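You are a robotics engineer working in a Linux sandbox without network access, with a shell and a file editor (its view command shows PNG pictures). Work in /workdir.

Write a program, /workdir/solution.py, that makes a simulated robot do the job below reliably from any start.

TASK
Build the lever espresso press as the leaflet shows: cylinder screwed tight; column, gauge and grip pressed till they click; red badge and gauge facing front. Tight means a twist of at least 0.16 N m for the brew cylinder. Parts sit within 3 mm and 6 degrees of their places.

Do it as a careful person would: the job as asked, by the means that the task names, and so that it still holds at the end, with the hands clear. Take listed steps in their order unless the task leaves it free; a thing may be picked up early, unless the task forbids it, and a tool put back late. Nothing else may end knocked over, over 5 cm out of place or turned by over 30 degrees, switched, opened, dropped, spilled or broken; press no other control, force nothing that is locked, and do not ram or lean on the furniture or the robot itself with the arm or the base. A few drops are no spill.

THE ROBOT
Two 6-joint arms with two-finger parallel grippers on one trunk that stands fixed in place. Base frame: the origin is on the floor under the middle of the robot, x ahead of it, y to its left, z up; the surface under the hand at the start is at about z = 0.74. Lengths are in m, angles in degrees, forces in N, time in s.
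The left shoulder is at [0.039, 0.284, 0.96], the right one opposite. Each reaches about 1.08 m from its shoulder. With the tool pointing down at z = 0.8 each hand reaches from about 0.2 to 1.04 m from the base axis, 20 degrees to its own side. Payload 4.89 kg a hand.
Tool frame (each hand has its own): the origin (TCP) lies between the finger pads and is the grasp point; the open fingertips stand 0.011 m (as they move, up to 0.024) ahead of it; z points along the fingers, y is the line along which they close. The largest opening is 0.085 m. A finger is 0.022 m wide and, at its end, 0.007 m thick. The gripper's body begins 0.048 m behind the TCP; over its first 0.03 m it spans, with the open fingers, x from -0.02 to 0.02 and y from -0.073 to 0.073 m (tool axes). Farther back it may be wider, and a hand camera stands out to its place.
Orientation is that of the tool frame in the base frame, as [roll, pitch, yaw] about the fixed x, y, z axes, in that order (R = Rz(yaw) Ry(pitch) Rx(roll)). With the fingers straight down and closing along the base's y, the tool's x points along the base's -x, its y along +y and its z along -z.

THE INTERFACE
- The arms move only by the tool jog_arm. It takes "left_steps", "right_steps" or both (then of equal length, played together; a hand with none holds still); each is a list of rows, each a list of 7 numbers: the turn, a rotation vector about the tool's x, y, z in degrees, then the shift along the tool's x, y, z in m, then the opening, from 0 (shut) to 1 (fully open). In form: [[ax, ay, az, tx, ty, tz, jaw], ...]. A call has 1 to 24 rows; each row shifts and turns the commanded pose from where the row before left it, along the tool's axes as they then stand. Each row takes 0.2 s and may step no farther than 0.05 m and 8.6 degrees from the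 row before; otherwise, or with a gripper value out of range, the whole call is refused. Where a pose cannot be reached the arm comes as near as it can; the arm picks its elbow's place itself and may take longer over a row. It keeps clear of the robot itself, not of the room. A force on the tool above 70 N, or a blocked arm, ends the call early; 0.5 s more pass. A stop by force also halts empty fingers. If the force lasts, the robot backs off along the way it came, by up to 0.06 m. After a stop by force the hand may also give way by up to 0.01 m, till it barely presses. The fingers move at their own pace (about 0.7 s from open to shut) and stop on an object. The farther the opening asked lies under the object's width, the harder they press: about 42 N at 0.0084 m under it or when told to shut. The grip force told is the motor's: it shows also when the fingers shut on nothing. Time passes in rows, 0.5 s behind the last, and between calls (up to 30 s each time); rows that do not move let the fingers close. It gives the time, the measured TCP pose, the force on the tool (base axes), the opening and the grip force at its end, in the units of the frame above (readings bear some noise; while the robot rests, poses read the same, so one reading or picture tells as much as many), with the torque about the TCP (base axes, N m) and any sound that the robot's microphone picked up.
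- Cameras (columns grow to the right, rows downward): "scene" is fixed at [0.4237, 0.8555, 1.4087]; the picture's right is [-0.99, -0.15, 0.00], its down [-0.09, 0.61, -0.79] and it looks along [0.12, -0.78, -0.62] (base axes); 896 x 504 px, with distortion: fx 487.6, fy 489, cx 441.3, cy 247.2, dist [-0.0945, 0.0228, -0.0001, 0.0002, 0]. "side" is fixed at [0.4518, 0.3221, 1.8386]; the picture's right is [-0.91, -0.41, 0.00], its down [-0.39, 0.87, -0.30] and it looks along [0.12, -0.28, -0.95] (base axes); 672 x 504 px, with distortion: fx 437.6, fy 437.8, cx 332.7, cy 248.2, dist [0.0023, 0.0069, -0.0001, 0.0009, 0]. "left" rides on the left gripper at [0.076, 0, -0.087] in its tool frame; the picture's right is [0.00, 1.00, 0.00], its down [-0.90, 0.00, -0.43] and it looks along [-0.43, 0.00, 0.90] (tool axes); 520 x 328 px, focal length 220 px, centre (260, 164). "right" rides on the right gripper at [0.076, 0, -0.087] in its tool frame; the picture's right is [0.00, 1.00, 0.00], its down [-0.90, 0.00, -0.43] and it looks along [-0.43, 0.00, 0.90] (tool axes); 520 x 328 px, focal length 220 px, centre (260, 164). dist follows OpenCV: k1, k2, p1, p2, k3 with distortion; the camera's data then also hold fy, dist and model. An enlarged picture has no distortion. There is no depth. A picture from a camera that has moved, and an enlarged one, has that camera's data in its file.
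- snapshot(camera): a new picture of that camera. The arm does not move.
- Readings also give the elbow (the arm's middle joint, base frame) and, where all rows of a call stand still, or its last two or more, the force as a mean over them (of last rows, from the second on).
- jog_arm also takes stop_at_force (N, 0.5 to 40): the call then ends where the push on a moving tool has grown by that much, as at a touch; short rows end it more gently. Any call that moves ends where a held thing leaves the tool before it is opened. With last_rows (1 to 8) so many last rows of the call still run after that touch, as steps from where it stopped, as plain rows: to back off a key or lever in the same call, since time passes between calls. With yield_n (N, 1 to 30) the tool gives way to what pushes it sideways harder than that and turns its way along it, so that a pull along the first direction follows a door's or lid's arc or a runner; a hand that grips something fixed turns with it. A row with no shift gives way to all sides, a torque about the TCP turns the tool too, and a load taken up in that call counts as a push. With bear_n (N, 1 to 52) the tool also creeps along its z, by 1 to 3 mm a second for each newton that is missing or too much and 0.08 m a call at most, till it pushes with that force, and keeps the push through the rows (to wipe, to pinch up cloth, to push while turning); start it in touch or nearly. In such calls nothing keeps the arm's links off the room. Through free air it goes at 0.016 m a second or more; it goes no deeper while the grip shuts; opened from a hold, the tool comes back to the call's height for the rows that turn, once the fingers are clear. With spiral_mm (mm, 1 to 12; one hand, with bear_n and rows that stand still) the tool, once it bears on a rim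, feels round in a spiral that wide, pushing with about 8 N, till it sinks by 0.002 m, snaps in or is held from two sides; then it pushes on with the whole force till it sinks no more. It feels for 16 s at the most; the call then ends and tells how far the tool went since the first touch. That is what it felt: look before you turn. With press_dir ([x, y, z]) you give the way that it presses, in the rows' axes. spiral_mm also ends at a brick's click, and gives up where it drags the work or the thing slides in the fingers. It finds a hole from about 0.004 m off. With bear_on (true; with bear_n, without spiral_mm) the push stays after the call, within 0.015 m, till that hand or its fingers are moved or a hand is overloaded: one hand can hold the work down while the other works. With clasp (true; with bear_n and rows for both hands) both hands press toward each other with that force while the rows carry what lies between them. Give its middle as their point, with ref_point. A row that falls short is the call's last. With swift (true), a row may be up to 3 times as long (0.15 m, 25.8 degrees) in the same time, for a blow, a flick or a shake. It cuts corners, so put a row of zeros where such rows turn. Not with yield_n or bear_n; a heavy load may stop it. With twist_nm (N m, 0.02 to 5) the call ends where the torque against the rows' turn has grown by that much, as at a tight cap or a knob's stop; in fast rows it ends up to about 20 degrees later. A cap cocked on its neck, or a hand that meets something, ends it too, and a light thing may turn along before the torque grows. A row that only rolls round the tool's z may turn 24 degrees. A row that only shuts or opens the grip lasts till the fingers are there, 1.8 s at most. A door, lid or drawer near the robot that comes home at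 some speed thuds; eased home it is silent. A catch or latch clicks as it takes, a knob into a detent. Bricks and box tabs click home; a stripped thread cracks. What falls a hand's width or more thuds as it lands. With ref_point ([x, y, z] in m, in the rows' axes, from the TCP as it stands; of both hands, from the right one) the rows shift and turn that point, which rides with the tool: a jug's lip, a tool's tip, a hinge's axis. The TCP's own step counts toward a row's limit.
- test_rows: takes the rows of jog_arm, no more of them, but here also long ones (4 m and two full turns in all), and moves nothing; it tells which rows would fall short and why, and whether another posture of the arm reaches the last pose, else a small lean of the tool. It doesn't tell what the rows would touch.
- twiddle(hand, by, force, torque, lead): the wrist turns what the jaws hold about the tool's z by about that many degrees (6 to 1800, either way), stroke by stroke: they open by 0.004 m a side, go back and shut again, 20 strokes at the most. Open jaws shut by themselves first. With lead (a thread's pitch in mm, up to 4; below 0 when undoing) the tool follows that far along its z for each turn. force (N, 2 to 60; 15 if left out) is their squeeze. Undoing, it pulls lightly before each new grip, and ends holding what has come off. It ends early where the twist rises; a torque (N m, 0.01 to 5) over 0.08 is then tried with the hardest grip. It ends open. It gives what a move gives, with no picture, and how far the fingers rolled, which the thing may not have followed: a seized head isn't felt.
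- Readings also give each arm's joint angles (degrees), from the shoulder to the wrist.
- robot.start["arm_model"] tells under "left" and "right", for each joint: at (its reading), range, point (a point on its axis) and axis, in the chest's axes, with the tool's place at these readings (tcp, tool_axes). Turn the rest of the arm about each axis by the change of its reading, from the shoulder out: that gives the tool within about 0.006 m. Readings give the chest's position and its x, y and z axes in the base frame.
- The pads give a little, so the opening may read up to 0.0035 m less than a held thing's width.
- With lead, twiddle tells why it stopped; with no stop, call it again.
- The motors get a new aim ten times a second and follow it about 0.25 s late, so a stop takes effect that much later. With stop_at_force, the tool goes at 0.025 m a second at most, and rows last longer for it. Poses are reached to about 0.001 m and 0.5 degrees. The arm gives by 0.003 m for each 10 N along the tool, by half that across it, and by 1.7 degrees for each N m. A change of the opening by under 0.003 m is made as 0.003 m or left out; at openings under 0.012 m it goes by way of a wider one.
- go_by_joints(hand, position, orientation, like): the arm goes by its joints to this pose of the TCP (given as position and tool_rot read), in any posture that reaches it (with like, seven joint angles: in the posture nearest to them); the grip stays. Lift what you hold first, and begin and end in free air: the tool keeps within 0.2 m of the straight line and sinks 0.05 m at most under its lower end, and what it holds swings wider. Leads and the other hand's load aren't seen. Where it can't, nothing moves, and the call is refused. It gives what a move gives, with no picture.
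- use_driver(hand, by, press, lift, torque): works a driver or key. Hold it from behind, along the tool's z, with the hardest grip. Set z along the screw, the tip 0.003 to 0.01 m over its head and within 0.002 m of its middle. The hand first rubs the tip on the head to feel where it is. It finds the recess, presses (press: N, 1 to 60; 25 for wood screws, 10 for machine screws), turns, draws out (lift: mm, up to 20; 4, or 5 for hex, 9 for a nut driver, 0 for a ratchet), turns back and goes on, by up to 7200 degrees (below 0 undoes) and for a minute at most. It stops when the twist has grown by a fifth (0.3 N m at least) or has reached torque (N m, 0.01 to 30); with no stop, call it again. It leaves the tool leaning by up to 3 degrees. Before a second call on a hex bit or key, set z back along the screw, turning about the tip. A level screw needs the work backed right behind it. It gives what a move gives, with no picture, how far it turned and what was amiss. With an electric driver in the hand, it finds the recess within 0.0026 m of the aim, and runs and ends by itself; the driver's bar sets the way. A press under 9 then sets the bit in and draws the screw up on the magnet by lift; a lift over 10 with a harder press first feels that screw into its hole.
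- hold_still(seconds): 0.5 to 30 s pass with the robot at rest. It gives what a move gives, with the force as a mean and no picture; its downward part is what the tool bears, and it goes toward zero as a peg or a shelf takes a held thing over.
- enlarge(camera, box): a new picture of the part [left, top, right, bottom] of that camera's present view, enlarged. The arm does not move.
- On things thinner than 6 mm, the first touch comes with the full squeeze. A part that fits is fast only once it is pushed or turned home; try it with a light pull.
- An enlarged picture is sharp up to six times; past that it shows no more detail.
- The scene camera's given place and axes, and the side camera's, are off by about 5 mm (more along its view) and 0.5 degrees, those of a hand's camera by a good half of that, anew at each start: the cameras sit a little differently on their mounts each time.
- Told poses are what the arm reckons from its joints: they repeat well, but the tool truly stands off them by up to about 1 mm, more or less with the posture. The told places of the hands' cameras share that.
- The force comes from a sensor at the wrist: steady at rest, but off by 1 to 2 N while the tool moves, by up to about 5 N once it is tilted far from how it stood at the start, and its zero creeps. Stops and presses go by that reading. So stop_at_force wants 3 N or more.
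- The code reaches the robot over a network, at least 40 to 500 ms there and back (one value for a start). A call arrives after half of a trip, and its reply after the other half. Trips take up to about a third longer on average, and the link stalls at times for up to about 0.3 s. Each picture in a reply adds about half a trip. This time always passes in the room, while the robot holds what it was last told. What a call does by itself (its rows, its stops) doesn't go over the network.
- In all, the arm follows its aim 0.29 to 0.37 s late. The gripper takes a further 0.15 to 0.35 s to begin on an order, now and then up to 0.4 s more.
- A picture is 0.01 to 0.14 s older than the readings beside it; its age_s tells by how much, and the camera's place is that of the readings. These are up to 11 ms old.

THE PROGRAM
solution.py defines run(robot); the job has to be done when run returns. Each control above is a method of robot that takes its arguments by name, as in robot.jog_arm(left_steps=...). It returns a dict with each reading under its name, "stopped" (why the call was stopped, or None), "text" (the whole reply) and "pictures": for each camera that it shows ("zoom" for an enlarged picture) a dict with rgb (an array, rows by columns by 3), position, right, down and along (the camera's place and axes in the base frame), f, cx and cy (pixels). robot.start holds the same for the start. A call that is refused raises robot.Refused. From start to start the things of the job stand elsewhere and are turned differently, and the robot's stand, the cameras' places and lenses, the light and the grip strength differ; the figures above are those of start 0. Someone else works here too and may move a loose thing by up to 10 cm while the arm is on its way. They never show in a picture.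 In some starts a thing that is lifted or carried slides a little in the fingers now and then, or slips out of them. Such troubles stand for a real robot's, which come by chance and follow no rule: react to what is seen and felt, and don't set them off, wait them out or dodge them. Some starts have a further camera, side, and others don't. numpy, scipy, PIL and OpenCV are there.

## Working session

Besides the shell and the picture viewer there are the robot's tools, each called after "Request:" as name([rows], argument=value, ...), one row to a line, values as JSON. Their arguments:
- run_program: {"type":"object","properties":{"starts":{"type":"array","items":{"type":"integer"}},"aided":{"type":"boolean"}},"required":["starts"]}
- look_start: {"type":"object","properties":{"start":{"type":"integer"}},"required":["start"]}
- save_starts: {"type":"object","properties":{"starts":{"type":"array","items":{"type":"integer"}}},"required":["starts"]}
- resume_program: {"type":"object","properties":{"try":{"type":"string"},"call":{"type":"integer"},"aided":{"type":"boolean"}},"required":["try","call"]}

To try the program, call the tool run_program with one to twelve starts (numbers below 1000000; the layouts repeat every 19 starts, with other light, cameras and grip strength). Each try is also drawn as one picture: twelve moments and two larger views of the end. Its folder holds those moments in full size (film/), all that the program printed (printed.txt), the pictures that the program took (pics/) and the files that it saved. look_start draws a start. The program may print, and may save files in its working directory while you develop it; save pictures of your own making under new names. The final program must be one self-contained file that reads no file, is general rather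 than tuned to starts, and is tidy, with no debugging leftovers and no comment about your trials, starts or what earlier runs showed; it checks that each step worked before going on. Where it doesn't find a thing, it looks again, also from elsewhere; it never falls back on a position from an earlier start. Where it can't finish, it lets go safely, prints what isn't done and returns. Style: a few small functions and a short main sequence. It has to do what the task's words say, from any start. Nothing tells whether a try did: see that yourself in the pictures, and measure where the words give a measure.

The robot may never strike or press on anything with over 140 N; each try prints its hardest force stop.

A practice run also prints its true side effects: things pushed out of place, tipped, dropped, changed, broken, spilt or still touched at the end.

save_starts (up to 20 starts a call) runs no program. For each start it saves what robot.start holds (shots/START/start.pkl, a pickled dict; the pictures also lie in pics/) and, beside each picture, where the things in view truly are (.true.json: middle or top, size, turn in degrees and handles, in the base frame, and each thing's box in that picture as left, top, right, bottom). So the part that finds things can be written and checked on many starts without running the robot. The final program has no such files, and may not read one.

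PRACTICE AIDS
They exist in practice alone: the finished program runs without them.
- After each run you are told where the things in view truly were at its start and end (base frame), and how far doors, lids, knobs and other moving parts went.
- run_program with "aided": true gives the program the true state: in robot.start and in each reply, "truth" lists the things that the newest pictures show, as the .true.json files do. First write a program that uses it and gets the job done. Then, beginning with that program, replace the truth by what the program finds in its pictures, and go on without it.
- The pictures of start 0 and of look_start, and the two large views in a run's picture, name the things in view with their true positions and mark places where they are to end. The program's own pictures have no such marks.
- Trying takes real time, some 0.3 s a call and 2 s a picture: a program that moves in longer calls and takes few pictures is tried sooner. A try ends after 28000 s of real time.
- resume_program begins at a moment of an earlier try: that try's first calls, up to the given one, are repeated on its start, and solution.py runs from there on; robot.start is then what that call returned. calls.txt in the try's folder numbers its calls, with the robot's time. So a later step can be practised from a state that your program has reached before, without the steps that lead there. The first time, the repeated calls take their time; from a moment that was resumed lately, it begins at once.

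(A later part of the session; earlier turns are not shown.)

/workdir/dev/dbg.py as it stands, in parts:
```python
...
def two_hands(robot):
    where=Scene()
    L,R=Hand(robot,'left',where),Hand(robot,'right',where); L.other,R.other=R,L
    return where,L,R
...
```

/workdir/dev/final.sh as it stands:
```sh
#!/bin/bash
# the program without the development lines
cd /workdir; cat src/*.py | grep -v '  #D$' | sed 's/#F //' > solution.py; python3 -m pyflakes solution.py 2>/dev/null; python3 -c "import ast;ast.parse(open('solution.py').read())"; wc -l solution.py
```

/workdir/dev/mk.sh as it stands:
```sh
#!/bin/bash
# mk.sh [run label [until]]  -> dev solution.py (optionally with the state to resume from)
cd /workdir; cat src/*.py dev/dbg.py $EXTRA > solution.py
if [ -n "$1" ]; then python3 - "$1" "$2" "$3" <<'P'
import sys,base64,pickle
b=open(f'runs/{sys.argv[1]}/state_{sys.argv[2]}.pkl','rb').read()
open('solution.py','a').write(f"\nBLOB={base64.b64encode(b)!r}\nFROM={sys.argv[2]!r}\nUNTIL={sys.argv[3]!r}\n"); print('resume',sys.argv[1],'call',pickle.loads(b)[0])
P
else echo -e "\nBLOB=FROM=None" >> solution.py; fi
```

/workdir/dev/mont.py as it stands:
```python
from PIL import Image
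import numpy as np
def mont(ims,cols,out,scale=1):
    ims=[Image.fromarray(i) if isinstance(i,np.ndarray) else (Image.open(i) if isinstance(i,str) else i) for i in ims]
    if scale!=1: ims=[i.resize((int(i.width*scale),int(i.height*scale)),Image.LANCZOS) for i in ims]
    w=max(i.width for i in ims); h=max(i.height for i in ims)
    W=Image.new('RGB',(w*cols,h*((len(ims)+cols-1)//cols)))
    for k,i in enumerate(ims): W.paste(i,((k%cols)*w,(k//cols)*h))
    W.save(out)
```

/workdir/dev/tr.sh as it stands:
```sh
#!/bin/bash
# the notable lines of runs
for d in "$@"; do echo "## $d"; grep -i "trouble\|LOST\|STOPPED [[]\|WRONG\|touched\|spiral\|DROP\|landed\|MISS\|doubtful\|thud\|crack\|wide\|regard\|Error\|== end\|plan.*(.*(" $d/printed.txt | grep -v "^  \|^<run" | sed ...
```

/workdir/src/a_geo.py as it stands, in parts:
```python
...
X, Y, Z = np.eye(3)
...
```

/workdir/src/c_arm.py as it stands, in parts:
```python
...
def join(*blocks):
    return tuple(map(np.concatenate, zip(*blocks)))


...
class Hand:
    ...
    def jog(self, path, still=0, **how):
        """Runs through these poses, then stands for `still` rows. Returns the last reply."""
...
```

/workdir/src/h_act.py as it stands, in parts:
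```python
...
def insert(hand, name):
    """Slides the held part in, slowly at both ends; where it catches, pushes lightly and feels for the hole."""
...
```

Request:
run_program(starts=[60], aided=true)

```text
start 60: the program ran to its end; ended at 1574 s after 826 calls; force stops 0; side effects: none; picture: runs/040_start60/film.png
truly, at the start (base frame, m): press foot middle [0.511, 0.034, 0.765], turned -81.0 degrees; drip pan middle [0.457, 0.41, 0.757], turned 173.0 degrees; drip grate middle [0.521, 0.275, 0.753], turned -137.0 degrees; enamel beaker middle [0.484, 0.181, 0.774], turned -107.0 degrees; brew arm middle [0.673, 0.215, 0.766], turned -130.0 degrees; press basket middle [0.473, -0.124, 0.764], turned -93.0 degrees; shower plate middle [0.638, -0.38, 0.752], turned 125.0 degrees; heat sleeve middle [0.574, -0.146, 0.764], turned -98.0 degrees; piston middle [0.565, -0.248, 0.782], turned -88.0 degrees; lever middle [0.634, -0.229, 0.759], turned 2.0 degrees; hinge pin middle [0.69, -0.301, 0.758], turned -177.0 degrees; column middle [0.671, 0.33, 0.766], turned 85.0 degrees; brew cylinder middle [0.478, -0.291, 0.777], turned -98.0 degrees; pressure gauge middle [0.552, -0.307, 0.76], turned -138.0 degrees; lever grip middle [0.685, -0.18, 0.762], turned 2.0 degrees; lever board middle [0.577, -0.248, 0.749], turned -88.0 degrees
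truly, at the end (base frame, m): press foot middle [0.547, 0.027, 0.765], turned -90.0 degrees; drip pan middle [0.53, 0.028, 0.766], turned 90.0 degrees; drip grate middle [0.529, 0.027, 0.773], turned -91.0 degrees; enamel beaker middle [0.53, 0.027, 0.803], turned -120.0 degrees; brew arm middle [0.56, 0.011, 0.869], turned -90.0 degrees; press basket middle [0.529, 0.027, 0.858], turned -82.0 degrees; shower plate middle [0.53, 0.027, 0.873], turned -138.0 degrees; heat sleeve middle [0.529, 0.027, 0.897], turned -78.0 degrees; piston middle [0.528, 0.027, 0.911], turned -64.0 degrees; lever middle [0.536, 0.027, 0.953], turned -90.0 degrees; hinge pin middle [0.605, 0.017, 0.955], turned 169.0 degrees; column middle [0.604, 0.026, 0.863], turned -90.0 degrees; brew cylinder middle [0.529, 0.027, 0.893], turned 129.0 degrees; pressure gauge middle [0.529, -0.029, 0.892], turned -90.0 degrees; lever grip middle [0.455, 0.027, 0.951], turned -90.0 degrees; lever board middle [0.577, -0.248, 0.749], turned -88.0 degrees
uth [-0.5  0.5  0.5] tilt 92
[690] lever: advance left 22.7 [-0.7  0.9  1.9]
[691] lever: spiral {'spiral_mm': 3} left 0.1 [-0.5  1.2  1.5]
[692] lever: advance left 0.1 [-0.4  1.1  1.6]
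[693] lever: backed [-0.35  0.05  0.22] [-1.   1.2  1.3]
[700] lever: check [0.79 0.74] moved [ 0.37  0.23 -0.68] [-0.09  0.11  1.29] vs truth [0.6 0.3 0.6] tilt 92
[700] == pin clock 1330 cpu 182
[709] pin: inspect 0.76 0.68 moved [-1.66  3.22  0.29] [-5.86 -2.67 -7.73] vs truth [ 0.4 -0.2 -0.5] tilt 90
[709] pin: plan right(10,0)
[712] pin: pre-grasp 0.78 moved [0.38 0.14 0.53] [-0.    0.32 -0.  ] vs truth [-0.   0.3 -0.5] tilt 90
[715] pin: width 18.1 of 17.7 force [-0.8  1.4  2. ]
[721] pin: line up [0.71 0.76] moved [ 0.06  0.77 -0.49] [-0.87 -0.48  0.  ] vs truth [-0.6  0.2  0.2] tilt 92
[728] pin: line up [0.73 0.77] moved [ 0.24 -0.12 -0.02] [-0.09  0.2   0.03] vs truth [-0.8  0.5 -0.3] tilt 91
[736] pin: advance left -0.2 [-0.5 -0.1  1. ]
[744] pin: check [0.77 0.82] moved [0.64 0.02 0.08] [-1.02 -0.    0.04] vs truth [-0.4  0.2 -0.1] tilt 92
[744] == grip clock 1411 cpu 190
[752] grip: inspect 0.82 0.60 moved [0.03 0.03 0.67] [ 2.46  0.53 -1.64] vs truth [ 0.1  0.1 -0.1] tilt 90
[752] grip: plan right(4,2)
[755] grip: pre-grasp 0.72 moved [-0.   -0.31 -0.69] [-0.07  0.17  0.01] vs truth [ 0.1  0.8 -0.5] tilt 90
[759] grip: width 25.6 of 25.8 force [-0.7  2.1  1.7]
[766] grip: line up [0.79 0.85 0.72] moved [-0.26  0.85  0.88] [-0.05  0.01  0.15] vs truth [0.5 0.4 0.2] tilt 92
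[773] grip: line up [0.81 0.85 0.78] moved [ 0.02 -0.12 -0.02] [ 0.08 -0.12  0.17] vs truth [0.6 0.5 0.7] tilt 92
[781] grip: advance left 1.8 [-2.2  0.7  2. ]
[791] grip: squeeze left 1.8 [-4.6  0.9  2.4] [ 4.7  0.3 -0.5]
[792] grip: squeeze left 1.7 [-4.7  1.2  2.3] [ 4.6  0.5 -0.6]
[793] grip: squeeze left 1.6 [-8.8  0.9  3. ] [ 9.6 -0.1 -0.4]
[794] grip: squeeze left 1.7 [-11.8   1.    3.3] [14.6 -1.1 -0.4]
[795] grip: squeeze left 1.5 [-15.1   1.2   3.9] [17.8 -3.2 -0.5]
[796] grip: squeeze left 1.5 [-15.4   1.1   4. ] [19.6 -1.7 -0.4]
   [797] SOUND ['heard: snap']
[797] grip: squeeze left 0.7 [-17.8   1.5   4.8] [24.5 -2.  -0.5]
[798] grip: relax [-8.8  1.4  3. ] [ 9.8 -0.1 -0.5]
[815] grip: check [0.76 0.8  0.61] moved [ 0.12 -0.45  0.33] [0.39 0.03 0.13] vs truth [-0.   0.3  0.1] tilt 92
[815] == review clock 1544 cpu 203
[823] review: check [0.59 0.8 ] moved [-1.5   0.2  -0.05] [ 0.57 -0.21  0.28] vs truth [ 0.4 -0.8  0. ] tilt 0
The press is built.
[823] == end clock 1560 cpu 206
```

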